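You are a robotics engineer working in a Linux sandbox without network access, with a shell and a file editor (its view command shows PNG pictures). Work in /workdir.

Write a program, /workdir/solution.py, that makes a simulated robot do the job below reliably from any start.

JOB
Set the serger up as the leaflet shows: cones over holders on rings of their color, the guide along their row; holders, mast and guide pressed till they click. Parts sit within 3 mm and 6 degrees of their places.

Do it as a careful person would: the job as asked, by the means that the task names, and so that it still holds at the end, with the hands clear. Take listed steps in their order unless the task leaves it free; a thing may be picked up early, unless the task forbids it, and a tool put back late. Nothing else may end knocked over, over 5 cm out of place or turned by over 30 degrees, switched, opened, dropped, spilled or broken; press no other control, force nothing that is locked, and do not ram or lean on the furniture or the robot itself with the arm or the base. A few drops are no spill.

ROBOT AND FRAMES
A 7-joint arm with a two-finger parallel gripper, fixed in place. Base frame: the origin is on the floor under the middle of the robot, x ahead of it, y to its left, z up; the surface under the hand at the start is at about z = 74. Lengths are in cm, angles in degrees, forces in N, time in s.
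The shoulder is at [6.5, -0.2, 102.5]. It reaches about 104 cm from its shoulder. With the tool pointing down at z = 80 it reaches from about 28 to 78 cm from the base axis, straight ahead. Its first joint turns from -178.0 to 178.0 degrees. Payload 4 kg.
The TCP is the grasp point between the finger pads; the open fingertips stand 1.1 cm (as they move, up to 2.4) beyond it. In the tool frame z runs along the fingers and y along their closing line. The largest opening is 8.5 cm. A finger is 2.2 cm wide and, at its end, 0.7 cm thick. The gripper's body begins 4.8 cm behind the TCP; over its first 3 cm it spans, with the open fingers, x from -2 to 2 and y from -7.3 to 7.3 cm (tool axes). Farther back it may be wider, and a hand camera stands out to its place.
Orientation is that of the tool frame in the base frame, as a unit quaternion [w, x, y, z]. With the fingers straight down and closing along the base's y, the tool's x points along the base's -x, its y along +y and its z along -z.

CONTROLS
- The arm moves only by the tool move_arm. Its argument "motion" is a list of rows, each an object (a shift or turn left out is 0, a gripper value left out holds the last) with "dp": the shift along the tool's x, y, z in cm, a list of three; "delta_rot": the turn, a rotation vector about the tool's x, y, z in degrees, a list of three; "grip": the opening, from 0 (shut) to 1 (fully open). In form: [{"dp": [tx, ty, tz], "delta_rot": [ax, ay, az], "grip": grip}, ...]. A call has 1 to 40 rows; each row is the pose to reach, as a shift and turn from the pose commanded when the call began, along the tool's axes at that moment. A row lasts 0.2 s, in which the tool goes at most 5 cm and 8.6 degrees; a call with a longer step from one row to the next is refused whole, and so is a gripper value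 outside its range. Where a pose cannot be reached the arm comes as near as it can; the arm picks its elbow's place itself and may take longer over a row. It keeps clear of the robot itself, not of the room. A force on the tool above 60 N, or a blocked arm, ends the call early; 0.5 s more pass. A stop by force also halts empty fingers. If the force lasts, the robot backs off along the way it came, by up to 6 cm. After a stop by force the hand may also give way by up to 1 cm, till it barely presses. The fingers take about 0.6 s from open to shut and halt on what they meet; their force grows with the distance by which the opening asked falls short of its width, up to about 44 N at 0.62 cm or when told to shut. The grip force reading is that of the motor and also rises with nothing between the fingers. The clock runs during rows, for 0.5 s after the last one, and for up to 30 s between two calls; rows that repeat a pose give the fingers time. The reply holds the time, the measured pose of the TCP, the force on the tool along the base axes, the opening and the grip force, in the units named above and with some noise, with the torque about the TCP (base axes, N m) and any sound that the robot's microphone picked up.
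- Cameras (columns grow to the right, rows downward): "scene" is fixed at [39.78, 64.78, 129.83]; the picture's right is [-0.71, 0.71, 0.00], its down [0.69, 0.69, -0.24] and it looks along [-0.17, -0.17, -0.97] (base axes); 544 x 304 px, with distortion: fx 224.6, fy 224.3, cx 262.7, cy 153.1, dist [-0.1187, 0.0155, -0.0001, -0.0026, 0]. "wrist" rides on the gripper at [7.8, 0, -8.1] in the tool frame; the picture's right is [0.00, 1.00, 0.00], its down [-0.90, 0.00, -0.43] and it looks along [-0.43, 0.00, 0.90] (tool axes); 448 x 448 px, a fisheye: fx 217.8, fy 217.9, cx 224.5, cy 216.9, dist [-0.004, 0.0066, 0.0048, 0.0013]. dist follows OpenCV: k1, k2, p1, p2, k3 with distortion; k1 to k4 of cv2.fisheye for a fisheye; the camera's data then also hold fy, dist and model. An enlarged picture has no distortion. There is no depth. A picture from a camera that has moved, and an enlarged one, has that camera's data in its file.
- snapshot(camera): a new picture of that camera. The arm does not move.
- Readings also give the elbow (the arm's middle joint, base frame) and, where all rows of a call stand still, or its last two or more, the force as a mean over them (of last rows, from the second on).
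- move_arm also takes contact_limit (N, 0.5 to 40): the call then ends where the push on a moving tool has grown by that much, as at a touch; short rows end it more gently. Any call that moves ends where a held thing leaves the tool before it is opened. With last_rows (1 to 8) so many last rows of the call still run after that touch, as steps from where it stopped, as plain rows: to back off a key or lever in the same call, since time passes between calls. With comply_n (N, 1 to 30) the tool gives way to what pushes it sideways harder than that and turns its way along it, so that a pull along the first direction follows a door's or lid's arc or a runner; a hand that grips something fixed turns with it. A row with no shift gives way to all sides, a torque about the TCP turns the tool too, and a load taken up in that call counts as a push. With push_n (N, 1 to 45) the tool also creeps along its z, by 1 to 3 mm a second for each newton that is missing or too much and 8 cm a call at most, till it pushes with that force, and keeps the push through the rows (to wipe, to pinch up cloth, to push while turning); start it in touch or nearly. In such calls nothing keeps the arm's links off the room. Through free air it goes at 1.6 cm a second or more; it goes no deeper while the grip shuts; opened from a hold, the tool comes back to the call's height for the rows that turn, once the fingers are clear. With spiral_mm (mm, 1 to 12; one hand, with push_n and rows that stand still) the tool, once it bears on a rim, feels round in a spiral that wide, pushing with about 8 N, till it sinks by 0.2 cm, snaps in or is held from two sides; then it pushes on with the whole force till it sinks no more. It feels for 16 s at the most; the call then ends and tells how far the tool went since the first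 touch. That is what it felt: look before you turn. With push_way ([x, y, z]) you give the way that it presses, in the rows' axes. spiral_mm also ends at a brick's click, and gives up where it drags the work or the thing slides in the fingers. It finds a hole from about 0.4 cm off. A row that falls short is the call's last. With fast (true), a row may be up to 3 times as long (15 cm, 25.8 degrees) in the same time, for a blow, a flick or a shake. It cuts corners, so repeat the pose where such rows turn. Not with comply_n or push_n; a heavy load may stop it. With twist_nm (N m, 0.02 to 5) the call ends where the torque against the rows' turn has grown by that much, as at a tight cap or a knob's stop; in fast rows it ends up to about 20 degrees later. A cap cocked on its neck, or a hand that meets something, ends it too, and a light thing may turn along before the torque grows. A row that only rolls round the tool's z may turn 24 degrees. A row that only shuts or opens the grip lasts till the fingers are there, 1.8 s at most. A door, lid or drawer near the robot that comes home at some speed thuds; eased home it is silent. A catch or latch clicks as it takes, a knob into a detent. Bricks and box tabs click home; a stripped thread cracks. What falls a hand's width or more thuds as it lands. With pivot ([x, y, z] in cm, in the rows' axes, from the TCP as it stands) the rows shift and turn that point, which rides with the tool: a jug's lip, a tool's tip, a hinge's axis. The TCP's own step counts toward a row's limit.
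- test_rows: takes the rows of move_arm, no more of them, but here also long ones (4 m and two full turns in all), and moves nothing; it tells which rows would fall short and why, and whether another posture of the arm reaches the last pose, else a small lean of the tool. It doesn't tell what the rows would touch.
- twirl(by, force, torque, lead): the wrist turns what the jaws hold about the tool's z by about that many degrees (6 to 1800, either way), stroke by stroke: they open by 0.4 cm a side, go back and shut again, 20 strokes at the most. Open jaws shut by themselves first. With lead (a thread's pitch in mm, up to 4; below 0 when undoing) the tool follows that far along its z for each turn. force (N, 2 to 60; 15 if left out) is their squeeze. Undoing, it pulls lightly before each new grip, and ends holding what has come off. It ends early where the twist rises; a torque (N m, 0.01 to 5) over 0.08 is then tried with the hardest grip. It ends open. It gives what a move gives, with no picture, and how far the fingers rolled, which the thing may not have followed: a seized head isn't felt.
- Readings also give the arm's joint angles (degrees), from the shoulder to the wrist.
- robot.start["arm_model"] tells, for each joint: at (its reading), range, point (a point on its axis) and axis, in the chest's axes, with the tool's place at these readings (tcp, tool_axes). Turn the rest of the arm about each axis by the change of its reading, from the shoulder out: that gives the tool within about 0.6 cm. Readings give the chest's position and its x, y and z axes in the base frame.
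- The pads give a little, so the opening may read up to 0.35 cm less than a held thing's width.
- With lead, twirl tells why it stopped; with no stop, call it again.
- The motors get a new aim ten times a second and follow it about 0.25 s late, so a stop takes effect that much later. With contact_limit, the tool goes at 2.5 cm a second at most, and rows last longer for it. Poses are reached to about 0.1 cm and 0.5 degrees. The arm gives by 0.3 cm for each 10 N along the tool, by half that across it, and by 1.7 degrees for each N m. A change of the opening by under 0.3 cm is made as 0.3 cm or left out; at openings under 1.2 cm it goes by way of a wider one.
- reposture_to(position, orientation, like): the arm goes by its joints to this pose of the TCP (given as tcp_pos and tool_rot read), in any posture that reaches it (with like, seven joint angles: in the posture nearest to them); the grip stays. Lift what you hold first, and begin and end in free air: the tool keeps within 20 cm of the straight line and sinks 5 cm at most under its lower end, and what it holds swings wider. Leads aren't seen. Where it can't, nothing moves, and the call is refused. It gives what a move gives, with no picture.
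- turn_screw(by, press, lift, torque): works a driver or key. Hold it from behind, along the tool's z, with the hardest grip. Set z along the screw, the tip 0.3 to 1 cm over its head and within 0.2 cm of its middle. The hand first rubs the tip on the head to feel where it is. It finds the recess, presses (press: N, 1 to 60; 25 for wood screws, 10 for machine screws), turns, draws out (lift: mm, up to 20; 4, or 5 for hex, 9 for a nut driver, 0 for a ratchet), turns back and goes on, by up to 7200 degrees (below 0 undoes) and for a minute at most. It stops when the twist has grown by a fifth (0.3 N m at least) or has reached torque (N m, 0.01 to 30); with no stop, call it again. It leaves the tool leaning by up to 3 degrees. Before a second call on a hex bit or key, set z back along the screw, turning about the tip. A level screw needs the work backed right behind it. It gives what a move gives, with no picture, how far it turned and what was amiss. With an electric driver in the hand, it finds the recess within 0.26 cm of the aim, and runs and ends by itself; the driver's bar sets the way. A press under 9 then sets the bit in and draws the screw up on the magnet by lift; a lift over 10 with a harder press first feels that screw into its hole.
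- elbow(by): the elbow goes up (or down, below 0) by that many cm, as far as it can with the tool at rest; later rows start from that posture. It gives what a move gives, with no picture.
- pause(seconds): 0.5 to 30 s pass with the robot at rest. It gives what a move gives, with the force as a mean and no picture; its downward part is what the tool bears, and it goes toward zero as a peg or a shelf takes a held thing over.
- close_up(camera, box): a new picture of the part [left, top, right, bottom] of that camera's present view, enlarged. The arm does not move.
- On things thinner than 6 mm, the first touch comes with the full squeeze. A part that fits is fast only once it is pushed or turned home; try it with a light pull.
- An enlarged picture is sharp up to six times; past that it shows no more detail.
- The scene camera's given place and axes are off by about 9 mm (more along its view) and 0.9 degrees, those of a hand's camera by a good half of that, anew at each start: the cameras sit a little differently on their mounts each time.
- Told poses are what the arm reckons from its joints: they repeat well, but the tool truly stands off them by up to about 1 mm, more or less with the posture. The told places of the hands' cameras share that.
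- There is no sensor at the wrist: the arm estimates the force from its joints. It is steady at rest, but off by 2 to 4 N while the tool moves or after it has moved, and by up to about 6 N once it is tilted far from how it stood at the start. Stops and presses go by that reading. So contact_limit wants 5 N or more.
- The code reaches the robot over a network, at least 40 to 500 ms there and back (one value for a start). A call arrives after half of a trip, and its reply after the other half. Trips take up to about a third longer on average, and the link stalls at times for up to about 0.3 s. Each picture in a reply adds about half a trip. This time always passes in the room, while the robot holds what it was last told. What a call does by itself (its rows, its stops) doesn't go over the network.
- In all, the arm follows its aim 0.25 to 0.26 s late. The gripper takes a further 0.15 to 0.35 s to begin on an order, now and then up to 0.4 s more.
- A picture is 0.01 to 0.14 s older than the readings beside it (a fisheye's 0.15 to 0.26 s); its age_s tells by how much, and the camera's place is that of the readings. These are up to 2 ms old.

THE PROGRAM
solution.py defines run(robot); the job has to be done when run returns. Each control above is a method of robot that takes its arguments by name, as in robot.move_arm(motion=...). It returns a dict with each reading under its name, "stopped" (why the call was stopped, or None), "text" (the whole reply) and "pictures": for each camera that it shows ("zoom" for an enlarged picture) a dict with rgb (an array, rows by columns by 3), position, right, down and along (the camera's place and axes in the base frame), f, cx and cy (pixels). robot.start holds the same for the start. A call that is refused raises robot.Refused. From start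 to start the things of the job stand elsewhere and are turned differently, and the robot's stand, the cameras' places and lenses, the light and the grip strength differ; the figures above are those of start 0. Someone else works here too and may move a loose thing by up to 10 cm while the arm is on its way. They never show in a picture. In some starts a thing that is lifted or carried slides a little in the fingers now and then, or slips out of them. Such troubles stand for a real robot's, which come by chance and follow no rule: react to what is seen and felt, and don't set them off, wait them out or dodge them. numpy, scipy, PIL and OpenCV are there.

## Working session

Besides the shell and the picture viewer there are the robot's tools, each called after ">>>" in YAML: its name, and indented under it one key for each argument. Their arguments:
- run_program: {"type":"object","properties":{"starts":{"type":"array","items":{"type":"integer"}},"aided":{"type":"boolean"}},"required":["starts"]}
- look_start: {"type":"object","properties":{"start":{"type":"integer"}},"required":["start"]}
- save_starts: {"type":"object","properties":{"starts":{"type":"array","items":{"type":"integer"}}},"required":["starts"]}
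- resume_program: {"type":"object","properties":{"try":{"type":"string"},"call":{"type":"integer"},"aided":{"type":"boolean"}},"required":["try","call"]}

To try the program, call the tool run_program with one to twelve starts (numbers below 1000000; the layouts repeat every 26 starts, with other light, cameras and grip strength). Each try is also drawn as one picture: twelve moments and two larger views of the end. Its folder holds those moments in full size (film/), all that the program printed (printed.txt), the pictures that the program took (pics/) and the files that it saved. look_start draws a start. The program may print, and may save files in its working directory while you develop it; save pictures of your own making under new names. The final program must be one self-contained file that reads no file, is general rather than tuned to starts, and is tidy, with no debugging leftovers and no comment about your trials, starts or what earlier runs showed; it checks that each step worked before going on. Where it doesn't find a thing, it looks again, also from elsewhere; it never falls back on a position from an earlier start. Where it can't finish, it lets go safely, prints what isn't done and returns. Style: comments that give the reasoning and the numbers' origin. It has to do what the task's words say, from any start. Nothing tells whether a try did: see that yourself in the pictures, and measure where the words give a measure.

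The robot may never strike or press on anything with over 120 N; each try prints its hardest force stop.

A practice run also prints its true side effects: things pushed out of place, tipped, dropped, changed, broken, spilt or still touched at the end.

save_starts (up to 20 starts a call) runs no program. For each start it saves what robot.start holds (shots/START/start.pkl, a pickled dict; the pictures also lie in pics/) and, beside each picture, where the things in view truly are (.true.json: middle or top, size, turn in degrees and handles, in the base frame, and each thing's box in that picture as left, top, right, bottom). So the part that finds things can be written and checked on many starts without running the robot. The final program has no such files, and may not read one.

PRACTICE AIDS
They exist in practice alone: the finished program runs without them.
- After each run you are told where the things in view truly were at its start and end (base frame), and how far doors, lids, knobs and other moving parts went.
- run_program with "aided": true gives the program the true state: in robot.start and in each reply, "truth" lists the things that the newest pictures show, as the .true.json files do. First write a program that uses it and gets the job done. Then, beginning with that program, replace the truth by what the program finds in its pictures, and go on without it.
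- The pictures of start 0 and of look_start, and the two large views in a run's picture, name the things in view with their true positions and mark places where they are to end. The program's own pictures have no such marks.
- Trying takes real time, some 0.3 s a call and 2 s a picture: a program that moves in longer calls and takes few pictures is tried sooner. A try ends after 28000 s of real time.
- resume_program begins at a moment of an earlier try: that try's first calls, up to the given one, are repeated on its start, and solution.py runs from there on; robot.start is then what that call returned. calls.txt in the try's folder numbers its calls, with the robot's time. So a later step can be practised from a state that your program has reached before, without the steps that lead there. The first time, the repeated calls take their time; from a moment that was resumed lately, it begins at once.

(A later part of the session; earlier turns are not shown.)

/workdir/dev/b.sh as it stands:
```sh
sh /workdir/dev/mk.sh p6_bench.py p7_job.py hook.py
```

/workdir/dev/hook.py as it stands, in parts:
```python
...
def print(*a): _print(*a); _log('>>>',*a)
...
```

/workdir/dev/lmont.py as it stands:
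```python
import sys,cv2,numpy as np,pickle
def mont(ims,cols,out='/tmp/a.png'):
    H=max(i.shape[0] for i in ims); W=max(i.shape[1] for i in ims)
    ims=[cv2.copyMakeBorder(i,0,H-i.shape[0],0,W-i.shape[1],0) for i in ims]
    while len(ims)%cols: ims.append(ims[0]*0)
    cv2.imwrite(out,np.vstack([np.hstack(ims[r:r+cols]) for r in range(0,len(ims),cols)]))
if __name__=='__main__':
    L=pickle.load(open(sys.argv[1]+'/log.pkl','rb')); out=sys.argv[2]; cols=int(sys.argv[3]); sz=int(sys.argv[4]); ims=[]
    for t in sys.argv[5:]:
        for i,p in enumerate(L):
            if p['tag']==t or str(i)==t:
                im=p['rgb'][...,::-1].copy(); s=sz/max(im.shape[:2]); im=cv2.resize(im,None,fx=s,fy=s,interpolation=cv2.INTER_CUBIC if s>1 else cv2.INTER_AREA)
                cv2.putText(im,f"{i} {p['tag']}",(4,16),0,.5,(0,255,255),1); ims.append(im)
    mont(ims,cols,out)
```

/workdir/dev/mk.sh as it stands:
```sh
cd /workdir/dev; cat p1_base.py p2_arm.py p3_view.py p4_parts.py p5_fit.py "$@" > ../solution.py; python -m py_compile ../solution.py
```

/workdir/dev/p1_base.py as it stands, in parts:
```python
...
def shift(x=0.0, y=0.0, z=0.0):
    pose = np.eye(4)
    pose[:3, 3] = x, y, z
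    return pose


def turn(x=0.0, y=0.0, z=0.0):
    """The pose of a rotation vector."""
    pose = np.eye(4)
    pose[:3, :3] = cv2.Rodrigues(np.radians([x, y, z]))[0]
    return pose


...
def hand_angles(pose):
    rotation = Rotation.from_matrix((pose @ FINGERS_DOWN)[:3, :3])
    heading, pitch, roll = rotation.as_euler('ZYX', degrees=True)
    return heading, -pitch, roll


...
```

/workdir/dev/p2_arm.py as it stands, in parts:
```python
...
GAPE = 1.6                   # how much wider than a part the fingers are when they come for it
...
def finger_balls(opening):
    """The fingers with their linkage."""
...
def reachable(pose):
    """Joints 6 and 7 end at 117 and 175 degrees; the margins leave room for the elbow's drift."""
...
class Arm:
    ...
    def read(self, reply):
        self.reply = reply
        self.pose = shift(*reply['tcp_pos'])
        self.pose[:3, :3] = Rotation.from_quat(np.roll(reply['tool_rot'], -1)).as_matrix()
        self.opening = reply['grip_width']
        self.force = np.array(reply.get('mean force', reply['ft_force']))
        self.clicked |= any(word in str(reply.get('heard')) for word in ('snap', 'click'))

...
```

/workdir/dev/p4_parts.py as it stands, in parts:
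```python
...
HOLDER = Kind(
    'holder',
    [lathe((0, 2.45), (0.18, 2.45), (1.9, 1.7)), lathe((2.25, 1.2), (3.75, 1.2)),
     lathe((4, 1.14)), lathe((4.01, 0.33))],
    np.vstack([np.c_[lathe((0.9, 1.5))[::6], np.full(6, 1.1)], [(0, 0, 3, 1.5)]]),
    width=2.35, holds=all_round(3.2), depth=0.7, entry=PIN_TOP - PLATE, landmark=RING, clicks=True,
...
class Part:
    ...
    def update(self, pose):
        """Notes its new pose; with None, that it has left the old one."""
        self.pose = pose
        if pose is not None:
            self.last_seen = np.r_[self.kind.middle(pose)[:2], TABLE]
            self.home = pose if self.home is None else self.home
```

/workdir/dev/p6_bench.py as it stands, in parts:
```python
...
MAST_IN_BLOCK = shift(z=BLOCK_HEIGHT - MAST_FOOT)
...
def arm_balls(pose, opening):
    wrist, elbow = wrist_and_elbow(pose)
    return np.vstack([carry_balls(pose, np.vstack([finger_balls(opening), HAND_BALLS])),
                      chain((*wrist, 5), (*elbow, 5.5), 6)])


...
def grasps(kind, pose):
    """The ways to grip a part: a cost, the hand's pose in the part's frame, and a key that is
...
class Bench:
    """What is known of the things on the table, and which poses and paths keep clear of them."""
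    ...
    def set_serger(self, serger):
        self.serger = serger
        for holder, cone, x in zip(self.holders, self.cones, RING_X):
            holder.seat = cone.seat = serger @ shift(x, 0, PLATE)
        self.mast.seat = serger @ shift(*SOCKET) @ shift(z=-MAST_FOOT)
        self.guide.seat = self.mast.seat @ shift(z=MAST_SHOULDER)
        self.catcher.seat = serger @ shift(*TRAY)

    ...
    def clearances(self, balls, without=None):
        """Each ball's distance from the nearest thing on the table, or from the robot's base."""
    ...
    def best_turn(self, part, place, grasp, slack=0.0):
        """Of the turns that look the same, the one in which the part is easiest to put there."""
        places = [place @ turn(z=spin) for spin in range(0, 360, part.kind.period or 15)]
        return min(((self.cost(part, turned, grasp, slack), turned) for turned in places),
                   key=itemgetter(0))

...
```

>>> run_program:
  starts: [104,105,106,107,108,109,110,111,112,113,114,115]

```text
start 104: the program ran to its end; ended at 735 s after 423 calls; force stops 0; side effects: none; picture: runs/034_start104/film.png
truly, at the start (base frame, cm): serger cone middle [9.2, 78.3, 79.6], turned 28.0 degrees; serger cone middle [10.4, 64.3, 79.6], turned -37.0 degrees; serger cone middle [11.0, 46.4, 79.6], turned 48.0 degrees; serger cone middle [17.5, 55.6, 79.6], turned 43.0 degrees; trim catcher middle [65.6, 27.8, 76.5], turned 20.0 degrees; cone holder middle [-1.7, 66.0, 76.0], turned 37.0 degrees; cone holder middle [21.8, 45.1, 76.0], turned -30.0 degrees; cone holder middle [52.5, 58.2, 76.0], turned -32.0 degrees; cone holder middle [30.1, 53.3, 76.0], turned -51.0 degrees; thread mast middle [24.8, 69.8, 87.0], turned -48.0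 degrees; thread guide middle [69.1, 8.8, 75.2], turned 33.0 degrees
truly, at the end (base frame, cm): serger cone middle [27.5, 36.0, 82.8], turned -32.0 degrees; serger cone middle [32.9, 41.3, 82.8], turned -82.0 degrees; serger cone middle [38.3, 46.7, 82.8], turned 48.0 degrees; serger cone middle [43.6, 52.1, 82.8], turned 43.0 degrees; trim catcher middle [49.0, 19.5, 77.5], turned 46.0 degrees; thread mast middle [38.9, 40.7, 89.8], turned -150.0 degrees; thread guide middle [38.9, 40.7, 101.5], turned 45.0 degrees; mast block middle [24.8, 69.8, 75.7], turned -48.0 degrees
holder: things are no longer where they were
The serger is set up.

start 105: the program ran to its end; ended at 805 s after 402 calls; force stops 0; side effects: none; picture: runs/034_start105/film.png
truly, at the start (base frame, cm): serger cone middle [40.2, 24.3, 79.6], turned -55.0 degrees; serger cone middle [67.7, 36.5, 79.6], turned 62.0 degrees; serger cone middle [42.0, 43.1, 79.6], turned 38.0 degrees; serger cone middle [54.4, 36.4, 79.6], turned -39.0 degrees; trim catcher middle [53.2, -51.1, 76.5], turned 37.0 degrees; cone holder middle [46.1, 9.8, 76.0], turned 124.0 degrees; cone holder middle [51.5, 20.1, 76.0], turned -15.0 degrees; cone holder middle [61.0, 11.2, 76.0], turned 38.0 degrees; cone holder middle [71.3, 9.5, 76.0], turned -147.0 degrees; thread mast middle [63.1, 24.5, 87.0], turned -95.0 degrees; thread guide middle [50.3, -34.9, 75.2], turned 0.0 degrees; mast block middle [63.1, 24.5, 75.7], turned -95.0 degrees
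truly, at the end (base frame, cm): serger cone middle [44.8, 1.0, 82.8], turned -85.0 degrees; serger cone middle [52.6, 1.0, 82.8], turned 63.0 degrees; serger cone middle [60.2, 1.1, 82.8], turned 38.0 degrees; serger cone middle [67.8, 1.1, 82.8], turned -24.0 degrees; trim catcher middle [48.3, -25.7, 77.5], turned 180.0 degrees; thread mast middle [56.3, -3.7, 89.8], turned -31.0 degrees; thread guide middle [56.3, -3.7, 101.5], turned 0.0 degrees; mast block middle [63.1, 24.5, 75.7], turned -95.0 degrees
red cone: things are no longer where they were
The serger is set up.

start 106: the program ran to its end; ended at 733 s after 465 calls; force stops 0; side effects: none; picture: runs/034_start106/film.png
truly, at the start (base frame, cm): serger cone middle [91.6, 5.5, 79.6], turned 178.0 degrees; serger cone middle [70.9, 14.0, 79.6], turned 119.0 degrees; serger cone middle [57.8, 1.4, 79.6], turned -35.0 degrees; serger cone middle [79.7, 8.7, 79.6], turned -149.0 degrees; trim catcher middle [39.1, -53.5, 76.5], turned -152.0 degrees; cone holder middle [53.3, -7.8, 76.0], turned 77.0 degrees; cone holder middle [58.0, 13.4, 76.0], turned 146.0 degrees; cone holder middle [62.4, -13.6, 76.0], turned 91.0 degrees; cone holder middle [78.2, -8.7, 76.0], turned 119.0 degrees; thread mast middle [73.8, -0.2, 87.0], turned -136.0 degrees; thread guide middle [45.0, -45.3, 75.2], turned 142.0 degrees; mast block middle [73.8, -0.2, 75.7], turned -136.0 degrees
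truly, at the end (base frame, cm): serger cone middle [46.6, -9.7, 82.8], turned 134.0 degrees; serger cone middle [52.0, -15.3, 82.8], turned 39.0 degrees; serger cone middle [57.4, -20.6, 82.8], turned -35.0 degrees; serger cone middle [62.8, -26.0, 82.8], turned 136.0 degrees; trim catcher middle [30.0, -31.2, 77.5], turned 137.0 degrees; thread mast middle [51.3, -21.2, 89.8], turned -90.0 degrees; thread guide middle [51.3, -21.2, 101.5], turned 135.0 degrees; mast block middle [73.8, -0.2, 75.7], turned -136.0 degrees
holder: things are no longer where they were
red cone: it slipped out of the fingers
trim catcher: it slipped out of the fingers
The serger is set up.

start 107: the program ran to its end; ended at 682 s after 424 calls; force stops 0; side effects: none; picture: runs/034_start107/film.png
truly, at the start (base frame, cm): serger cone middle [11.8, 41.6, 79.6], turned -103.0 degrees; serger cone middle [6.1, 78.9, 79.6], turned 1.0 degrees; serger cone middle [26.4, 62.2, 79.6], turned 120.0 degrees; serger cone middle [0.1, 69.7, 79.6], turned 33.0 degrees; trim catcher middle [70.3, 19.2, 76.5], turned -90.0 degrees; cone holder middle [6.1, 56.0, 76.0], turned -24.0 degrees; cone holder middle [0.5, 50.2, 76.0], turned 27.0 degrees; cone holder middle [-10.8, 68.6, 76.0], turned 121.0 degrees; cone holder middle [17.4, 52.1, 76.0], turned -33.0 degrees; thread mast middle [15.0, 69.5, 87.0], turned -35.0 degrees; thread guide middle [54.1, 21.2, 75.2], turned -137.0 degrees
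truly, at the end (base frame, cm): serger cone middle [20.3, 36.0, 82.8], turned -103.0 degrees; serger cone middle [25.8, 41.4, 82.8], turned -44.0 degrees; serger cone middle [31.1, 46.7, 82.8], turned 118.0 degrees; serger cone middle [36.4, 52.2, 82.8], turned -42.0 degrees; trim catcher middle [41.8, 19.5, 77.5], turned 46.0 degrees; thread mast middle [31.8, 40.7, 89.8], turned -151.0 degrees; thread guide middle [31.8, 40.7, 101.5], turned 45.0 degrees; mast block middle [15.1, 69.5, 75.7], turned -35.0 degrees
green cone: it slipped out of the fingers
The serger is set up.

start 108: the program ran to its end; ended at 645 s after 390 calls; force stops 0; side effects: none; picture: runs/034_start108/film.png
truly, at the start (base frame, cm): serger cone middle [48.6, 46.4, 79.6], turned 168.0 degrees; serger cone middle [36.1, 51.3, 79.6], turned 159.0 degrees; serger cone middle [35.7, 40.9, 79.6], turned 62.0 degrees; serger cone middle [64.4, 52.9, 79.6], turned 177.0 degrees; trim catcher middle [46.4, -22.1, 76.5], turned 130.0 degrees; cone holder middle [51.5, 25.5, 76.0], turned 139.0 degrees; cone holder middle [38.3, 24.4, 76.0], turned -15.0 degrees; cone holder middle [53.6, 37.1, 76.0], turned -96.0 degrees; cone holder middle [66.5, 30.0, 76.0], turned -108.0 degrees; thread mast middle [64.1, 41.7, 87.0], turned -96.0 degrees; thread guide middle [62.5, -22.2, 75.2], turned 112.0 degrees
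truly, at the end (base frame, cm): serger cone middle [39.8, 16.0, 82.8], turned 152.0 degrees; serger cone middle [47.4, 16.0, 82.8], turned 114.0 degrees; serger cone middle [55.1, 15.9, 82.8], turned 46.0 degrees; serger cone middle [62.8, 16.1, 82.8], turned 117.0 degrees; trim catcher middle [43.3, -10.7, 77.5], turned 1.0 degrees; thread mast middle [51.3, 11.3, 89.8], turned 150.0 degrees; thread guide middle [51.3, 11.3, 101.5], turned -179.0 degrees; mast block middle [64.1, 41.7, 75.7], turned -96.0 degrees
The serger is set up.

start 109: the program ran to its end; ended at 414 s after 211 calls; force stops 0; side effects: none; picture: runs/034_start109/film.png
truly, at the start (base frame, cm): serger cone middle [43.6, 45.7, 79.6], turned -133.0 degrees; serger cone middle [52.9, 34.1, 79.6], turned -110.0 degrees; serger cone middle [32.6, 43.9, 79.6], turned 130.0 degrees; serger cone middle [63.6, 58.3, 79.6], turned 103.0 degrees; trim catcher middle [47.6, -24.3, 76.5], turned -144.0 degrees; cone holder middle [43.3, 35.8, 76.0], turned 160.0 degrees; cone holder middle [30.1, 16.4, 76.0], turned -26.0 degrees; cone holder middle [52.2, 60.8, 76.0], turned 129.0 degrees; cone holder middle [67.8, 39.9, 76.0], turned 42.0 degrees; thread mast middle [58.2, 46.4, 87.0], turned -81.0 degrees; thread guide middle [53.7, -13.6, 75.2], turned 2.0 degrees; mast block middle [58.2, 46.4, 75.7], turned -81.0 degrees
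truly, at the end (base frame, cm): serger cone middle [43.6, 45.7, 79.6], turned -133.0 degrees; serger cone middle [52.9, 34.1, 79.6], turned -110.0 degrees; serger cone middle [32.6, 43.9, 79.6], turned 130.0 degrees; serger cone middle [63.6, 58.3, 79.6], turned 103.0 degrees; trim catcher middle [47.6, -24.3, 76.5], turned -144.0 degrees; cone holder middle [55.1, 21.0, 79.2], turned 158.0 degrees; cone holder middle [62.7, 21.0, 79.2], turned -96.0 degrees; cone holder middle [47.5, 21.0, 79.2], turned 53.0 degrees; cone holder middle [75.0, 41.4, 76.0], turned 97.0 degrees; thread mast middle [58.2, 46.4, 87.0], turned -81.0 degrees; thread guide middle [53.7, -13.6, 75.2], turned 2.0 degrees; mast block middle [58.2, 46.4, 75.7], turned -81.0 degrees; leaflet middle [85.4, 54.6, 87.3], turned -86.0 degrees
holder: things are no longer where they were
holder: it slipped out of the fingers
holder: there is no room for the hand
holder: there is no room for the hand
holder: there is no room for the hand
holder: there is no room for the hand
holder: there is no room for the hand
holder: there is no room for the hand
holder: there is no room for the hand
Stopped: the holder could not be seated.
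Not in place: mast, yellow cone, red cone, green cone, blue cone, trim catcher, guide, holder

start 110: the program ran to its end; ended at 705 s after 438 calls; force stops 0; side effects: none; picture: runs/034_start110/film.png
truly, at the start (base frame, cm): serger cone middle [42.4, 58.8, 79.6], turned 34.0 degrees; serger cone middle [42.4, 26.6, 79.6], turned 116.0 degrees; serger cone middle [66.6, 45.1, 79.6], turned 15.0 degrees; serger cone middle [42.8, 48.5, 79.6], turned 131.0 degrees; trim catcher middle [40.0, -32.1, 76.5], turned 33.0 degrees; cone holder middle [54.7, 23.2, 76.0], turned -121.0 degrees; cone holder middle [32.8, 40.2, 76.0], turned -151.0 degrees; cone holder middle [66.8, 26.0, 76.0], turned -98.0 degrees; cone holder middle [63.7, 36.3, 76.0], turned 170.0 degrees; thread mast middle [51.5, 37.0, 87.0], turned -90.0 degrees; mast block middle [51.5, 37.0, 75.7], turned -90.0 degrees
truly, at the end (base frame, cm): serger cone middle [39.9, 16.0, 82.8], turned 3.0 degrees; serger cone middle [47.5, 16.0, 82.8], turned 101.0 degrees; serger cone middle [55.2, 16.1, 82.8], turned -45.0 degrees; serger cone middle [62.7, 16.0, 82.8], turned 101.0 degrees; trim catcher middle [43.3, -10.7, 77.5], turned 1.0 degrees; thread mast middle [51.3, 11.3, 89.8], turned -45.0 degrees; thread guide middle [51.3, 11.3, 101.5], turned 0.0 degrees; mast block middle [51.5, 37.0, 75.7], turned -90.0 degrees
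trim catcher: it slipped out of the fingers
The serger is set up.

start 111: the program ran to its end; ended at 605 s after 383 calls; force stops 0; side effects: none; picture: runs/034_start111/film.png
truly, at the start (base frame, cm): serger cone middle [58.0, 53.4, 79.6], turned -15.0 degrees; serger cone middle [34.2, 44.9, 79.6], turned -23.0 degrees; serger cone middle [48.1, 43.3, 79.6], turned 94.0 degrees; serger cone middle [41.0, 35.0, 79.6], turned 2.0 degrees; trim catcher middle [38.8, -32.2, 76.5], turned -129.0 degrees; cone holder middle [33.9, 23.7, 76.0], turned 129.0 degrees; cone holder middle [47.4, 26.6, 76.0], turned 9.0 degrees; cone holder middle [51.0, 18.1, 76.0], turned 3.0 degrees; cone holder middle [60.3, 19.3, 76.0], turned 37.0 degrees; thread mast middle [57.9, 32.2, 87.0], turned -67.0 degrees; thread guide middle [49.6, -21.5, 75.2], turned 12.0 degrees; mast block middle [57.9, 32.2, 75.7], turned -67.0 degrees
truly, at the end (base frame, cm): serger cone middle [39.9, 11.0, 82.8], turned -60.0 degrees; serger cone middle [47.5, 11.0, 82.8], turned -68.0 degrees; serger cone middle [55.0, 10.9, 82.8], turned 94.0 degrees; serger cone middle [62.8, 11.1, 82.8], turned -13.0 degrees; trim catcher middle [43.3, -15.8, 77.5], turned -179.0 degrees; thread mast middle [51.3, 6.3, 89.8], turned -15.0 degrees; thread guide middle [51.3, 6.3, 101.5], turned 0.0 degrees; mast block middle [57.9, 32.2, 75.7], turned -67.0 degrees
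The serger is set up.

start 112: the program ran to its end; ended at 683 s after 419 calls; force stops 0; side effects: none; picture: runs/034_start112/film.png
truly, at the start (base frame, cm): serger cone middle [62.7, -1.6, 79.6], turned -129.0 degrees; serger cone middle [86.6, -6.1, 79.6], turned -140.0 degrees; serger cone middle [65.2, -18.7, 79.6], turned -168.0 degrees; serger cone middle [77.6, 3.4, 79.6], turned -34.0 degrees; trim catcher middle [25.0, -59.2, 76.5], turned 39.0 degrees; cone holder middle [71.0, 12.2, 76.0], turned 2.0 degrees; cone holder middle [55.2, -10.5, 76.0], turned -140.0 degrees; cone holder middle [70.2, -27.1, 76.0], turned -67.0 degrees; cone holder middle [72.1, -6.8, 76.0], turned -41.0 degrees; thread mast middle [82.7, -15.1, 87.0], turned -133.0 degrees; thread guide middle [31.0, -50.2, 75.2], turned 142.0 degrees; mast block middle [82.7, -15.1, 75.7], turned -133.0 degrees
truly, at the end (base frame, cm): serger cone middle [46.7, -16.9, 82.8], turned -145.0 degrees; serger cone middle [51.9, -22.2, 82.8], turned -171.0 degrees; serger cone middle [57.3, -27.7, 82.8], turned -153.0 degrees; serger cone middle [62.7, -33.2, 82.8], turned -111.0 degrees; trim catcher middle [30.1, -38.2, 77.5], turned 133.0 degrees; thread mast middle [51.3, -28.3, 89.8], turned 120.0 degrees; thread guide middle [51.3, -28.3, 101.5], turned -45.0 degrees; mast block middle [82.7, -15.0, 75.7], turned -133.0 degrees
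holder: things are no longer where they were
The serger is set up.

start 113: the program ran to its end; ended at 704 s after 420 calls; force stops 0; side effects: none; picture: runs/034_start113/film.png
truly, at the start (base frame, cm): serger cone middle [61.6, 58.9, 79.6], turned 109.0 degrees; serger cone middle [52.4, 33.9, 79.6], turned -90.0 degrees; serger cone middle [48.3, 45.7, 79.6], turned -61.0 degrees; serger cone middle [45.9, 56.0, 79.6], turned 109.0 degrees; trim catcher middle [56.3, -34.5, 76.5], turned -66.0 degrees; cone holder middle [37.5, 27.0, 76.0], turned 48.0 degrees; cone holder middle [71.0, 26.0, 76.0], turned -106.0 degrees; cone holder middle [46.9, 23.0, 76.0], turned -2.0 degrees; cone holder middle [60.7, 29.1, 76.0], turned 95.0 degrees; thread mast middle [59.9, 44.3, 87.0], turned -53.0 degrees; mast block middle [59.9, 44.3, 75.7], turned -53.0 degrees
truly, at the end (base frame, cm): serger cone middle [40.0, 16.0, 82.8], turned 64.0 degrees; serger cone middle [47.6, 16.0, 82.8], turned -120.0 degrees; serger cone middle [55.1, 16.1, 82.8], turned -63.0 degrees; serger cone middle [62.8, 16.1, 82.8], turned 93.0 degrees; trim catcher middle [43.1, -10.8, 77.5], turned 178.0 degrees; thread mast middle [51.3, 11.3, 89.8], turned 7.0 degrees; thread guide middle [51.3, 11.3, 101.5], turned -180.0 degrees; mast block middle [59.9, 44.3, 75.7], turned -53.0 degrees
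The serger is set up.

start 114: the program ran to its end; ended at 630 s after 408 calls; force stops 0; side effects: none; picture: runs/034_start114/film.png
truly, at the start (base frame, cm): serger cone middle [28.7, 56.9, 79.6], turned -38.0 degrees; serger cone middle [15.4, 52.4, 79.6], turned -72.0 degrees; serger cone middle [22.4, 43.9, 79.6], turned 8.0 degrees; serger cone middle [22.9, 63.3, 79.6], turned -42.0 degrees; trim catcher middle [70.7, -2.9, 76.5], turned -33.0 degrees; cone holder middle [46.3, 59.9, 76.0], turned -4.0 degrees; cone holder middle [39.1, 44.3, 76.0], turned -126.0 degrees; cone holder middle [4.7, 60.2, 76.0], turned 170.0 degrees; cone holder middle [19.0, 78.5, 76.0], turned 81.0 degrees; thread mast middle [31.5, 71.0, 87.0], turned -44.0 degrees; thread guide middle [68.3, 16.6, 75.2], turned -119.0 degrees
truly, at the end (base frame, cm): serger cone middle [38.0, 32.4, 82.8], turned -68.0 degrees; serger cone middle [43.5, 37.9, 82.8], turned -101.0 degrees; serger cone middle [48.9, 43.2, 82.8], turned 53.0 degrees; serger cone middle [54.2, 48.5, 82.8], turned -42.0 degrees; trim catcher middle [59.4, 16.0, 77.5], turned 45.0 degrees; thread mast middle [49.5, 37.2, 89.8], turned 14.0 degrees; thread guide middle [49.5, 37.2, 101.5], turned -136.0 degrees; mast block middle [31.5, 70.9, 75.7], turned -44.0 degrees
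green cone: it slipped out of the fingers
The serger is set up.

start 115: the program ran to its end; ended at 636 s after 397 calls; force stops 0; side effects: none; picture: runs/034_start115/film.png
truly, at the start (base frame, cm): serger cone middle [19.5, 53.9, 79.6], turned -146.0 degrees; serger cone middle [8.1, 48.8, 79.6], turned -140.0 degrees; serger cone middle [47.0, 54.6, 79.6], turned -128.0 degrees; serger cone middle [12.6, 59.0, 79.6], turned -134.0 degrees; trim catcher middle [56.8, 4.8, 76.5], turned 39.0 degrees; cone holder middle [-3.4, 58.0, 76.0], turned 90.0 degrees; cone holder middle [20.9, 26.8, 76.0], turned -19.0 degrees; cone holder middle [29.6, 47.5, 76.0], turned -128.0 degrees; cone holder middle [36.9, 61.0, 76.0], turned 78.0 degrees; thread mast middle [23.2, 71.4, 87.0], turned -75.0 degrees; thread guide middle [67.3, 24.1, 75.2], turned 119.0 degrees
truly, at the end (base frame, cm): serger cone middle [23.9, 32.6, 82.8], turned -160.0 degrees; serger cone middle [29.3, 37.9, 82.8], turned -170.0 degrees; serger cone middle [34.6, 43.3, 82.8], turned -97.0 degrees; serger cone middle [40.0, 48.6, 82.8], turned -120.0 degrees; trim catcher middle [45.3, 16.0, 77.5], turned 46.0 degrees; thread mast middle [35.4, 37.2, 89.8], turned 0.0 degrees; thread guide middle [35.4, 37.2, 101.5], turned 45.0 degrees; mast block middle [23.2, 71.4, 75.7], turned -75.0 degrees
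blue cone: things are no longer where they were
The serger is set up.
```

View /workdir/runs/034_start109/film.png

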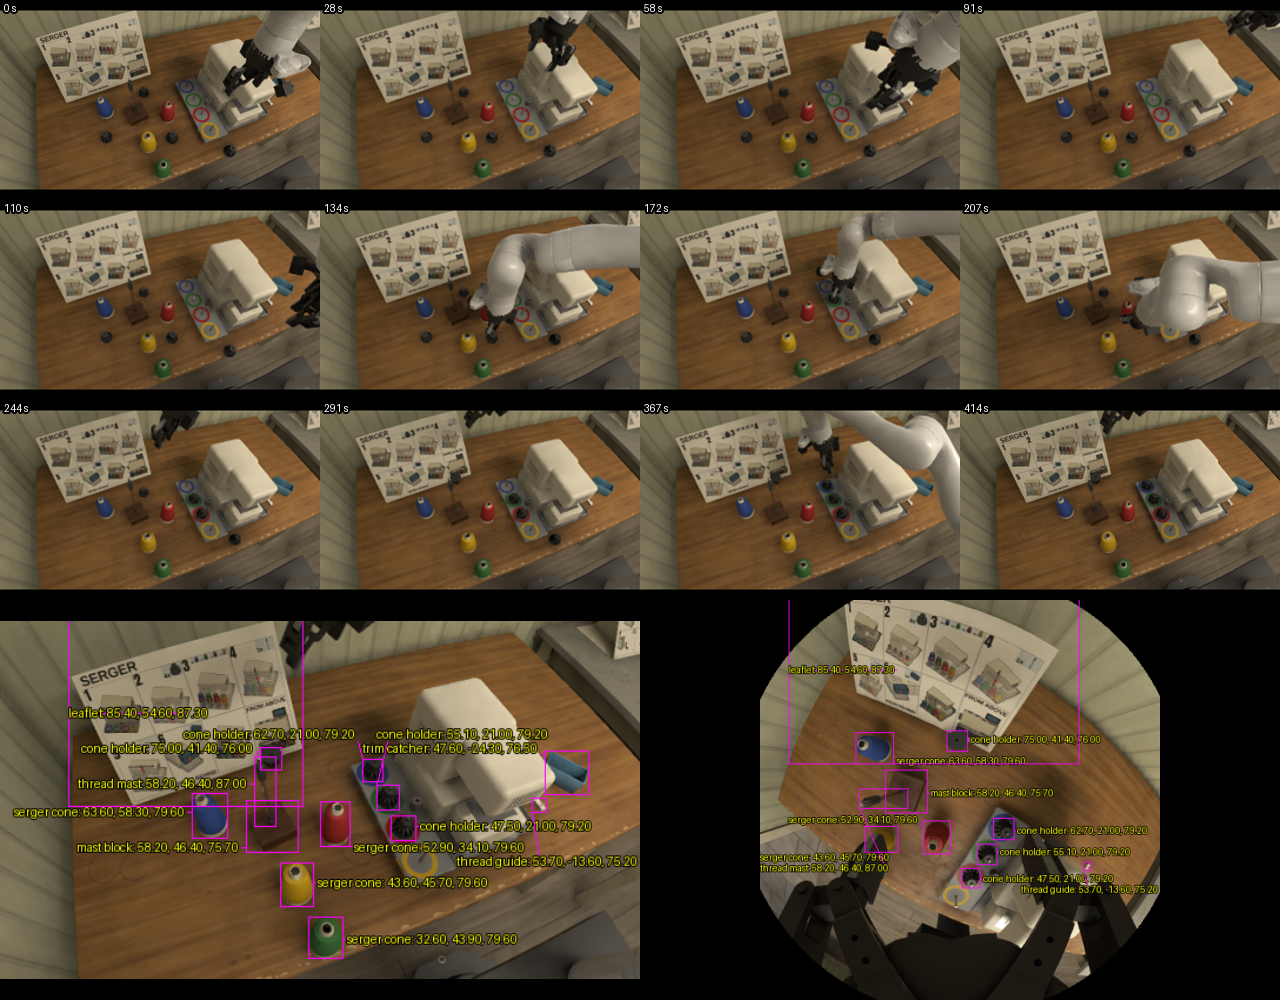

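```bash
cd /workdir && cat dev/off.py dev/hook.py dev/drop.py dev/cfg.py; ls runs/034_start109; ls runs/034_start109/pics | wc -l
```

```text
import sys,pickle,time
sys.path.insert(0,'/workdir/dev')
for f in ('p1_base','p2_arm','p3_view','p4_parts','p5_fit'): exec(open(f'/workdir/dev/{f}.py').read())
from lmont import mont
np.set_printoptions(precision=2,suppress=True,linewidth=200)
NAMES={'cone holder':HOLDER,'serger cone':CONE,'thread mast':MAST,'mast block':BLOCK,'thread guide':GUIDE,'trim catcher':CATCHER}
def load(r): return pickle.load(open(f'/workdir/runs/{r}/log.pkl','rb'))
def tool(p):
    T=shift(*p['tcp']); T[:3,:3]=Rotation.from_quat(np.roll(p['rot'],-1)).as_matrix(); return T
def mk(p,mount=None):
    q=dict(p); q['rgb']=cv2.imdecode(p['rgb'],1)[...,::-1]
    v=View(q,p['mount'] if mount is None else mount); v.clear=np.ones(v.rgb.shape[:2],np.float32)
    if hasattr(v,'hide_hand'): v.hide_hand(tool(p),p['w'])
    else:
      for b in carry_balls(tool(p),np.vstack([finger_balls(p['w']),HAND_BALLS[:2]])):
        paint(v.clear,v.project(b[:3]+b[3]*lathe((-.7,.7),(0,1),(.7,.7))[::4]),0)
    return v
def tpose(t): return shift(*t['centre'][:2],t['foot_top_z'][0])@turn(z=t['yaw'])
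def draw(v,items,txt='',size=448,gain=1.3):
    im=np.clip(v.rgb[...,::-1]*gain*(0.6+0.4*v.clear[...,None])+(1-v.clear[...,None])*(0,0,40),0,255).astype(np.uint8); s=size/max(im.shape[:2]); im=cv2.resize(im,None,fx=s,fy=s)
    for k,T,c in items:
        P,_=outline(v,k,T)
        for u in v.project(carry(T,P)): cv2.circle(im,tuple(np.round((u+.5)*s-.5).astype(int)),1,c,-1)
    cv2.putText(im,txt,(3,13),0,.45,(0,255,255),1); return im
def rv(T): return Rotation.from_matrix(T[:3,:3]).as_rotvec(degrees=True)
S12=(0,1,2,3,4,6,8,9,10,11,12,13)
def white_of(L):
    i=[i for i,p in enumerate(L) if 'fish' in p['tag']][0]; S=L[i]['serger']; c=[]
    for p in L[i-4:i]:
        v=mk(p,L[i]['mount']); P=np.vstack([lathe((PLATE,1.9))+(x,0,0) for x in RING_X])
        c.append(np.median(lookup(v.rgb,v.project(carry(S,P))[None])[0],0))
    c=np.mean(c,0); return c/c.mean()
exec(open('/workdir/dev/p6_bench.py').read())
def bench_of(p):
    b=Bench(); b.serger=p['serger']
    for q,(a,c,T,s) in zip(b.parts,p['parts']): q.pose=T; q.seated=s
    return b


# ================= development hooks
import pickle as _pk, time as _tm
_LOG=[]
_OUT=open('log.txt','w',buffering=1)
_print=print
def _log(*a): _print(*a,file=_OUT)
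def print(*a): _print(*a); _log('>>>',*a)
class _Spy:
    def __init__(s,r): s._r=r; s.start=r.start; s.Refused=r.Refused; s.n=0; s.last=r.start; s.truth=r.start.get('truth'); s.seen={}
    def __getattr__(s,name):
        f=getattr(s._r,name)
        def call(**k):
            import sys
            r=f(**k); s.n+=1
            st=[]; fr=sys._getframe(1)
            while fr and fr.f_code.co_name not in('run','_run'): st.append(fr.f_code.co_name); fr=fr.f_back
            st='>'.join([x for x in st[::-1] if x not in('send','follow','<lambda>','<genexpr>','work','attempt')])
            if r.get('truth') is not None: s.truth=r['truth']
            if 'tcp_pos' in r:
                s.last=r
                ex={a:b for a,b in r.items() if a not in('time_s','tcp_pos','tool_rot','ft_force','ft_torque','grip_width','finger_force','joint angles','elbow','chest position','chest axes','text','pictures','truth','mean force') and not a.startswith(('joints allow','stopped in')) and b is not None}
                if 'stopped' in ex: ex['stopped']=ex['stopped'].replace('the force on the tool changed by as much as was asked','TOUCH').split('; the commanded')[0]
                T=shift(); T[:3,:3]=Rotation.from_quat(np.roll(r['tool_rot'],-1)).as_matrix()
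                _log(f"  #{s.n} {r['time_s']:.0f}s {st} p{r['tcp_pos']} a{np.round(hand_angles(T),1).tolist()} F{r['ft_force']} w{r['grip_width']} f{r['finger_force']:.0f} j3={r['joint angles'][2]:.0f}",{a:b for a,b in k.items() if a not in('motion','position','orientation','like','push_way')} or '',ex or '')
            for c,p in (r.get('pictures') or {}).items():
                p=dict(p); p['rgb']=cv2.imencode('.jpg',np.asarray(p['rgb'])[...,::-1],[1,97,cv2.IMWRITE_JPEG_SAMPLING_FACTOR,cv2.IMWRITE_JPEG_SAMPLING_FACTOR_444])[1]
                J=_JOB[0] if _JOB else None
                p.update(n=s.n,tag=st,truth=r.get('truth'),tcp=s.last['tcp_pos'],rot=s.last['tool_rot'],w=s.last['grip_width'],mount=J.eyes.mount,serger=J.bench.serger,white=J.eyes.cast,parts=[(q.kind.name,q.paint,q.pose,q.seated) for q in J.bench.parts],fits=[])
                _LOG.append(p); _log(f"  #{s.n} pic {len(_LOG)-1} {st}")
            return r
        return call
_JOB=[]
_fo=fit_outline
_NM={'holder':'cone holder','cone':'serger cone','mast':'thread mast','guide':'thread guide'}
def fit_outline(views,kind,pose,play,frame=None):
    F,sh=_fo(views,kind,pose,play,frame); J=_JOB[0]
    for v,p in zip(views,_LOG[-len(views):]):
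        P,_=outline(v,kind,F); p['fits'].append((v.project(carry(F,P)),np.full(len(P),sh>FOUND))); p.setdefault('args',[]).append((kind.name,pose,play,frame,F,sh,len(views)))
    ts=[t for t in (J.robot.truth or []) if t['name']==_NM.get(kind.name,kind.name)]; c=np.vstack(kind.pieces); c=carry(F,(c.min(0)+c.max(0))/2); tr=''
    if ts: t=min(ts,key=lambda t:norm(c-t['centre'])); tr=f"truth off {c-t['centre']} tilt {t['tilt']}"
    B=inv(J.arm.pose) if frame is not None else np.eye(4)
    _log(f"     fit {kind.name} {sh:.2f} at {(inv(J.bench.serger)@F)[:3,3]} tilt {tilt_of(F):.1f} moved {(B@F-B@pose)[:3,3]} {Rotation.from_matrix((B@F@inv(B@pose))[:3,:3]).as_rotvec(degrees=True).round(1)} {tr}")
    return F,sh
_init=Job.__init__
def _i(s,*a): _JOB.append(s); _init(s,*a)
Job.__init__=_i
_run=run
def run(robot):
    np.set_printoptions(precision=2,suppress=True,linewidth=200)
    try: _run(_Spy(robot))
    finally: _pk.dump(_LOG,open('log.pkl','wb')); _log('cpu %.0f'%_tm.process_time())
_chk=Job.check
def _c(s,part,seat):
    import sys
    def tr(fr,ev,arg):
        if fr.f_code is not _chk.__code__: return None
        if ev in('return','exception') and 'miss' in fr.f_locals: _log('     miss',part.kind.name,fr.f_locals['miss'][:3,3],'%.1f'%fr.f_locals.get('angle',-1))
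        return tr
    sys.settrace(tr)
    try: _chk(s,part,seat)
    finally: sys.settrace(None)
Job.check=_c
# development only: lets chosen parts go in mid-carry, once each
_rs=np.random.default_rng(); _done=set(); _co=Job.carry_over
def _carry(s,part,place):
    if part.kind.name in DROP and part not in _done and sum(q.kind is part.kind for q in _done)<DROP[part.kind.name]:
        _done.add(part); f=s.arm.follow
        def follow(poses):
            del s.arm.follow
            d=np.cumsum([gap(a,b)[0] for a,b in zip([s.arm.pose]+poses,poses)]); n=int(np.clip(np.searchsorted(d,_rs.uniform(-5,32)),1,len(poses)-1))
            s.arm.send(poses[:n]+poses[n-1:n]); s.arm.send([s.arm.pose]*4,grip=s.arm.opening+3); s.arm.held_width=None
            raise Setback('DROPPED')
        s.arm.follow=follow
    return _co(s,part,place)
Job.carry_over=_carry
_in=Job.install
def _inst(s,parts):
    try: _in(s,parts)
    except Lost as e:
        print('LOST',e)
        for q in parts: q.seated=True
        for q in parts:
            if q.pose is None: q.pose=shift(0,0,-50); q.seated=True
        if parts[0].kind is MAST: s.bench.guide.skip=1
Job.install=lambda s,parts: None if hasattr(parts[0],'skip') else _inst(s,parts)
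SETBACKS=5
DROP={'mast':1,'guide':1}
calls.txt
film
film.png
pics
printed.txt
solution.py
168
```

```bash
cd /workdir/dev && cat > t18.py <<'E'
exec(open('/workdir/dev/off.py').read())
b=Bench(); b.set_serger(shift(51.3,21,74))
def P(x,y,yaw=0): return shift(x,y,74)@turn(z=yaw)
b.leaflet.update(P(85.4,54.6,-86)@shift(y=-6.9))
b.block.update(P(58.2,46.4,-81)); b.mast.update(b.block.pose@MAST_IN_BLOCK)
for c,xy in zip(b.cones,[(43.6,45.7),(52.9,34.1),(32.6,43.9),(63.6,58.3)]): c.update(P(*xy))
b.catcher.update(P(47.6,-24.3,-144)); b.guide.update(P(53.7,-13.6,2))
for h,xy in zip(b.holders,[(67.8,39.9),(43.3,35.8),(30.1,16.4),(52.2,60.8)]): h.update(P(*xy))
for h in b.holders[1:]: h.update(h.seat); h.seated=True
h=b.holders[0]; h.update(P(75,41.4))
rows=[]
for cost,g,key in grasps(HOLDER,h.pose):
    pose=h.pose@g
    if not(reachable(pose) and reachable(shift(z=9)@pose)): continue
    balls=arm_balls(pose,HOLDER.width+GAPE)
    room=np.min([b.clearances(balls+(0,0,z,0),h) for z in range(0,27,3)],axis=0)
    rows.append((room.min(),np.round(hand_angles(pose)),room.argmin(),balls[room.argmin()],b.best_turn(h,h.seat,g)[0]))
for r in sorted(rows,key=lambda r:-r[0])[:15]: print(r)
print(len(finger_balls(3)))
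E
python t18.py; grep -h "fit leaflet" ../runs/028_start5[2-7]/log.txt | head
```

```text
(np.float64(3.7177706456992707), array([15., 36., -0.]), np.int64(59), array([59.62, 37.28, 99.63,  4.67]), np.float64(322.3478753796668))
(np.float64(3.6279969805939856), array([15., 30., -0.]), np.int64(39), array([76.16, 39.15, 77.92,  0.6 ]), np.float64(321.6416681818256))
(np.float64(3.4698249819247065), array([15., 20., -0.]), np.int64(39), array([76.2 , 39.16, 77.7 ,  0.6 ]), np.float64(21.687433684202144))
(np.float64(3.2922695148157888), array([30., 36., -0.]), np.int64(39), array([76.68, 39.51, 78.03,  0.6 ]), np.float64(322.34787537966685))
(np.float64(3.2094918883719807), array([30., 30., -0.]), np.int64(39), array([76.71, 39.53, 77.92,  0.6 ]), np.float64(321.6416681818257))
(np.float64(3.0463670619010217), array([30., 20., -0.]), np.int64(39), array([76.74, 39.55, 77.7 ,  0.6 ]), np.float64(21.68743368420224))
(np.float64(2.9183849944181124), array([45., 36., -0.]), np.int64(39), array([77.11, 40.01, 78.03,  0.6 ]), np.float64(322.3478753796667))
(np.float64(2.873954909645715), array([45., 30., -0.]), np.int64(39), array([77.13, 40.03, 77.92,  0.6 ]), np.float64(321.64166818182565))
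(np.float64(2.784529365513053), array([45., 20., -0.]), np.int64(39), array([77.16, 40.06, 77.7 ,  0.6 ]), np.float64(21.687433684202173))
(np.float64(2.583801821423243), array([60., 36., -0.]), np.int64(39), array([77.4 , 40.61, 78.03,  0.6 ]), np.float64(322.3478753796668))
(np.float64(2.5341510734867456), array([60., 30., -0.]), np.int64(39), array([77.41, 40.63, 77.92,  0.6 ]), np.float64(321.6416681818257))
(np.float64(2.4589699621629655), array([60., 20., -0.]), np.int64(39), array([77.43, 40.66, 77.7 ,  0.6 ]), np.float64(21.687433684202176))
(np.float64(2.4589699621629655), array([-120.,  -20.,   -0.]), np.int64(0), array([77.43, 40.66, 77.7 ,  0.6 ]), np.float64(18.640229321872447))
(np.float64(2.3419252202269916), array([75., 36., -0.]), np.int64(39), array([77.52, 41.25, 78.03,  0.6 ]), np.float64(322.34787537966685))
(np.float64(2.3004592067944434), array([75., 30., -0.]), np.int64(39), array([77.53, 41.28, 77.92,  0.6 ]), np.float64(321.64166818182565))
52
     fit leaflet 0.84 at [18.08 31.9   0.  ] tilt 0.0 moved [0.04 0.3  0.  ] [ 0.   0.  -0.4] truth off [-5.18 -5.74 -9.38] tilt 0
     fit leaflet 0.86 at [25.48 20.03  0.  ] tilt 0.0 moved [0.62 0.43 0.  ] [ 0.   0.  -1.7] truth off [-7.38  2.04 -9.38] tilt 0
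     fit leaflet 0.82 at [24.81 28.61  0.  ] tilt 0.0 moved [0.84 0.01 0.  ] [ 0.   0.  -1.1] truth off [-4.34  6.11 -9.38] tilt 0
     fit leaflet 0.85 at [25.14 25.07  0.  ] tilt 0.0 moved [-0.04  0.32  0.  ] [ 0.   0.  -0.4] truth off [-3.46 -6.77 -9.38] tilt 0
     fit leaflet 0.86 at [23.   35.05  0.  ] tilt 0.0 moved [0.48 0.86 0.  ] [ 0.  0. -1.] truth off [-7.51 -0.91 -9.38] tilt 0
     fit leaflet 0.82 at [24.55 32.96  0.  ] tilt 0.0 moved [0.26 0.11 0.  ] [0.  0.  0.1] truth off [-7.61 -0.46 -9.38] tilt 0
```

```bash
cd /workdir && cp solution.py dev/final_v1.py && sh dev/b.sh && cat dev/cl.sh dev/ar.sh dev/pm.py
```

```text
# cl.sh RUN from to
awk -v a=$2 -v b=$3 '/^  #/{n=substr($1,2)+0} n>=a&&n<=b' /workdir/runs/$1/log.txt | grep -v "settle" | sed -E "s/install>//; s/ j3=-?[0-9]+//; s/ +/ /g; s/, /,/g; s/moved.*truth/truth/; s/moved.*//; s/F\[[^]]*\]//; s/\{'contact_limit': 7.0\}//; s/'stopped': 'stopped in //; s/search>scan>//; s/>inspect_loose>inspect>look//" | cut -c1-130 | awk '/ pic /{ if(n){print p, l, "(" n ")"}; n=0; p=$1" "$3" "$4; next} /^ fit/{ l=$0; n++; next} {if(n){print p, l, "(" n ")"}; n=0; print}' | grep -v "hover\|let_go"
# ar.sh RUN pattern nth before after
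n=$(grep -n -- "$2" /workdir/runs/$1/log.txt | sed -n "$3p" | cut -d: -f1)
sed -n "$((n-$4)),$((n+$5))p" /workdir/runs/$1/log.txt | grep -vE "hover|let_go|settle" | sed -E "s/(_inst>)?install>//; s/_carry>//; s/ j3=-?[0-9]+//; s/\{'contact_limit': 7.0\}//; s/'stopped': 'stopped in //; s/ +/ /g; s/, /,/g; s/\[ /[/g; s/ \]/]/g; s/moved.*truth/truth/; s/moved.*//; s/ [0-9]+s / /; s/(pic [0-9]+).*/\1/" | cut -c1-150 | awk '/ pic /{printf "%s",$0; next} {print}'
import sys,cv2,numpy as np,pickle
sys.path.insert(0,'/workdir/dev')
from lmont import mont
L=pickle.load(open(sys.argv[1]+'/log.pkl','rb')); cols=int(sys.argv[2]); sz=int(sys.argv[3]); ims=[]
for t in sys.argv[4:]:
    for i,p in enumerate(L):
        if (t in p['tag']) or str(i)==t or ('-' in t and t[0].isdigit() and int(t.split('-')[0])<=i<=int(t.split('-')[1])):
            im=cv2.imdecode(p['rgb'],1); s=sz/max(im.shape[:2]); im=cv2.resize(im,None,fx=s,fy=s,interpolation=cv2.INTER_CUBIC if s>1 else cv2.INTER_AREA)
            for u,ok in p.get('fits',[]):
                for q,o in zip(u,ok): cv2.circle(im,tuple(np.round(np.clip((q+.5)*s-.5,-99,9999)).astype(int)),1,(0,255,0) if o else (0,0,255),-1)
            cv2.putText(im,f"{i} {p['tag'][-int(sz/9):]}",(4,14),0,.45,(0,255,255),1); ims.append(im)
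mont(ims,cols,'/tmp/a.png')
```

>>> run_program:
  starts: [109]
  aided: true

```text
start 109: the program ran to its end; ended at 713 s after 389 calls; force stops 0; side effects: none; picture: runs/035_start109/film.png
truly, at the start (base frame, cm): serger cone middle [43.6, 45.7, 79.6], turned -133.0 degrees; serger cone middle [52.9, 34.1, 79.6], turned -110.0 degrees; serger cone middle [32.6, 43.9, 79.6], turned 130.0 degrees; serger cone middle [63.6, 58.3, 79.6], turned 103.0 degrees; trim catcher middle [47.6, -24.3, 76.5], turned -144.0 degrees; cone holder middle [43.3, 35.8, 76.0], turned 160.0 degrees; cone holder middle [30.1, 16.4, 76.0], turned -26.0 degrees; cone holder middle [52.2, 60.8, 76.0], turned 129.0 degrees; cone holder middle [67.8, 39.9, 76.0], turned 42.0 degrees; thread mast middle [58.2, 46.4, 87.0], turned -81.0 degrees; thread guide middle [53.7, -13.6, 75.2], turned 2.0 degrees; mast block middle [58.2, 46.4, 75.7], turned -81.0 degrees
truly, at the end (base frame, cm): serger cone middle [39.9, 21.0, 82.8], turned -148.0 degrees; serger cone middle [47.6, 21.0, 82.8], turned -95.0 degrees; serger cone middle [55.2, 21.0, 82.8], turned 115.0 degrees; serger cone middle [62.7, 21.0, 82.8], turned 58.0 degrees; trim catcher middle [43.2, -5.6, 77.5], turned -178.0 degrees; thread mast middle [51.3, 16.3, 89.8], turned -30.0 degrees; thread guide middle [51.3, 16.3, 101.5], turned 179.0 degrees; mast block middle [58.2, 46.4, 75.7], turned -81.0 degrees
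The serger is set up.
```

```bash
cd /workdir/runs/034_start109 && cut -c1-150 calls.txt | sed -n '60,211p' | grep -v move_arm | cut -c1-110 | head -70; ls pics | tail -60 | tr '\n' ' '; cat pics/$(ls pics | grep json | tail -1)
```

```text
63 146.8 s close_up
65 152.4 s close_up
66 153.1 s close_up
73 162.6 s close_up
80 176.4 s close_up
83 183.7 s close_up
86 189.4 s close_up
87 190.0 s close_up
89 193.5 s close_up
90 194.0 s close_up
95 201.5 s close_up
98 210.7 s close_up
99 211.4 s close_up
106 220.9 s close_up
113 234.6 s close_up
116 241.5 s close_up
119 247.7 s close_up
120 248.2 s close_up
122 251.7 s close_up
123 252.2 s close_up
130 263.2 s close_up
136 274.5 s close_up
137 275.1 s close_up
139 279.6 s close_up
141 284.1 s close_up
142 284.7 s close_up
143 285.2 s close_up
145 291.1 s close_up
147 296.9 s close_up
149 303.2 s close_up
153 319.9 s close_up
154 320.4 s close_up
156 323.8 s close_up
157 324.3 s close_up
164 334.2 s close_up
167 343.0 s close_up
168 343.7 s close_up
175 353.2 s close_up
182 367.0 s close_up
185 374.2 s close_up
189 380.2 s close_up
193 386.0 s close_up
197 392.1 s close_up
201 397.9 s close_up
205 403.9 s close_up
209 409.9 s close_up
145_zoom.json 145_zoom.png 146_zoom.json 146_zoom.png 148_zoom.json 148_zoom.png 149_zoom.json 149_zoom.png 157_zoom.json 157_zoom.png 164_zoom.json 164_zoom.png 165_zoom.json 165_zoom.png 167_zoom.json 167_zoom.png 169_zoom.json 169_zoom.png 170_zoom.json 170_zoom.png 171_zoom.json 171_zoom.png 174_zoom.json 174_zoom.png 176_zoom.json 176_zoom.png 178_zoom.json 178_zoom.png 183_zoom.json 183_zoom.png 184_zoom.json 184_zoom.png 186_zoom.json 186_zoom.png 187_zoom.json 187_zoom.png 195_zoom.json 195_zoom.png 198_zoom.json 198_zoom.png 199_zoom.json 199_zoom.png 207_zoom.json 207_zoom.png 215_zoom.json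 215_zoom.png 218_zoom.json 218_zoom.png 222_zoom.json 222_zoom.png 226_zoom.json 226_zoom.png 231_zoom.json 231_zoom.png 235_zoom.json 235_zoom.png 239_zoom.json 239_zoom.png 244_zoom.json 244_zoom.png {"position": [67.72, 37.02, 121.32], "right": [0.5157, -0.8568, -0.0004], "down": [-0.8531, -0.5135, 0.0931], "along": [-0.08, -0.0476, -0.9957], "f": 306.8, "cx": 232.5, "cy": 337.5, "age_s": 0.187}
```

```bash
cd /workdir/runs/034_start109 && python - <<'E'
import cv2,sys
sys.path.insert(0,'/workdir/dev')
from lmont import mont
ims=[]
for n in (148,149,157,164,165,167,169,170,171,174,176,178,183,184,218,222):
    im=cv2.imread(f'pics/{n}_zoom.png'); im=cv2.resize(im,(360,360),interpolation=cv2.INTER_AREA); cv2.putText(im,str(n),(4,16),0,.6,(0,255,255),1); ims.append(im)
mont(ims,4,'/tmp/a.png')
E
sed -n '120,160p' calls.txt | cut -c1-140
```

```text
120 248.2 s close_up
121 251.3 s move_arm
122 251.7 s close_up
123 252.2 s close_up
124 254.4 s move_arm
125 256.3 s move_arm
126 257.9 s move_arm
127 259.5 s move_arm
128 261.1 s move_arm
129 262.9 s move_arm
130 263.2 s close_up
131 265.7 s move_arm
132 267.3 s move_arm
133 269.3 s move_arm
134 272.2 s move_arm
135 274.2 s move_arm
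136 274.5 s close_up
137 275.1 s close_up
138 279.2 s move_arm
139 279.6 s close_up
140 283.7 s move_arm
141 284.1 s close_up
142 284.7 s close_up
143 285.2 s close_up
144 290.8 s move_arm
145 291.1 s close_up
146 296.6 s move_arm
147 296.9 s close_up
148 302.9 s move_arm
149 303.2 s close_up
150 312.6 s move_arm
151 317.7 s move_arm
152 319.5 s move_arm
153 319.9 s close_up
154 320.4 s close_up
155 323.5 s move_arm
156 323.8 s close_up
157 324.3 s close_up
158 326.6 s move_arm
159 327.8 s move_arm
160 329.0 s move_arm
```

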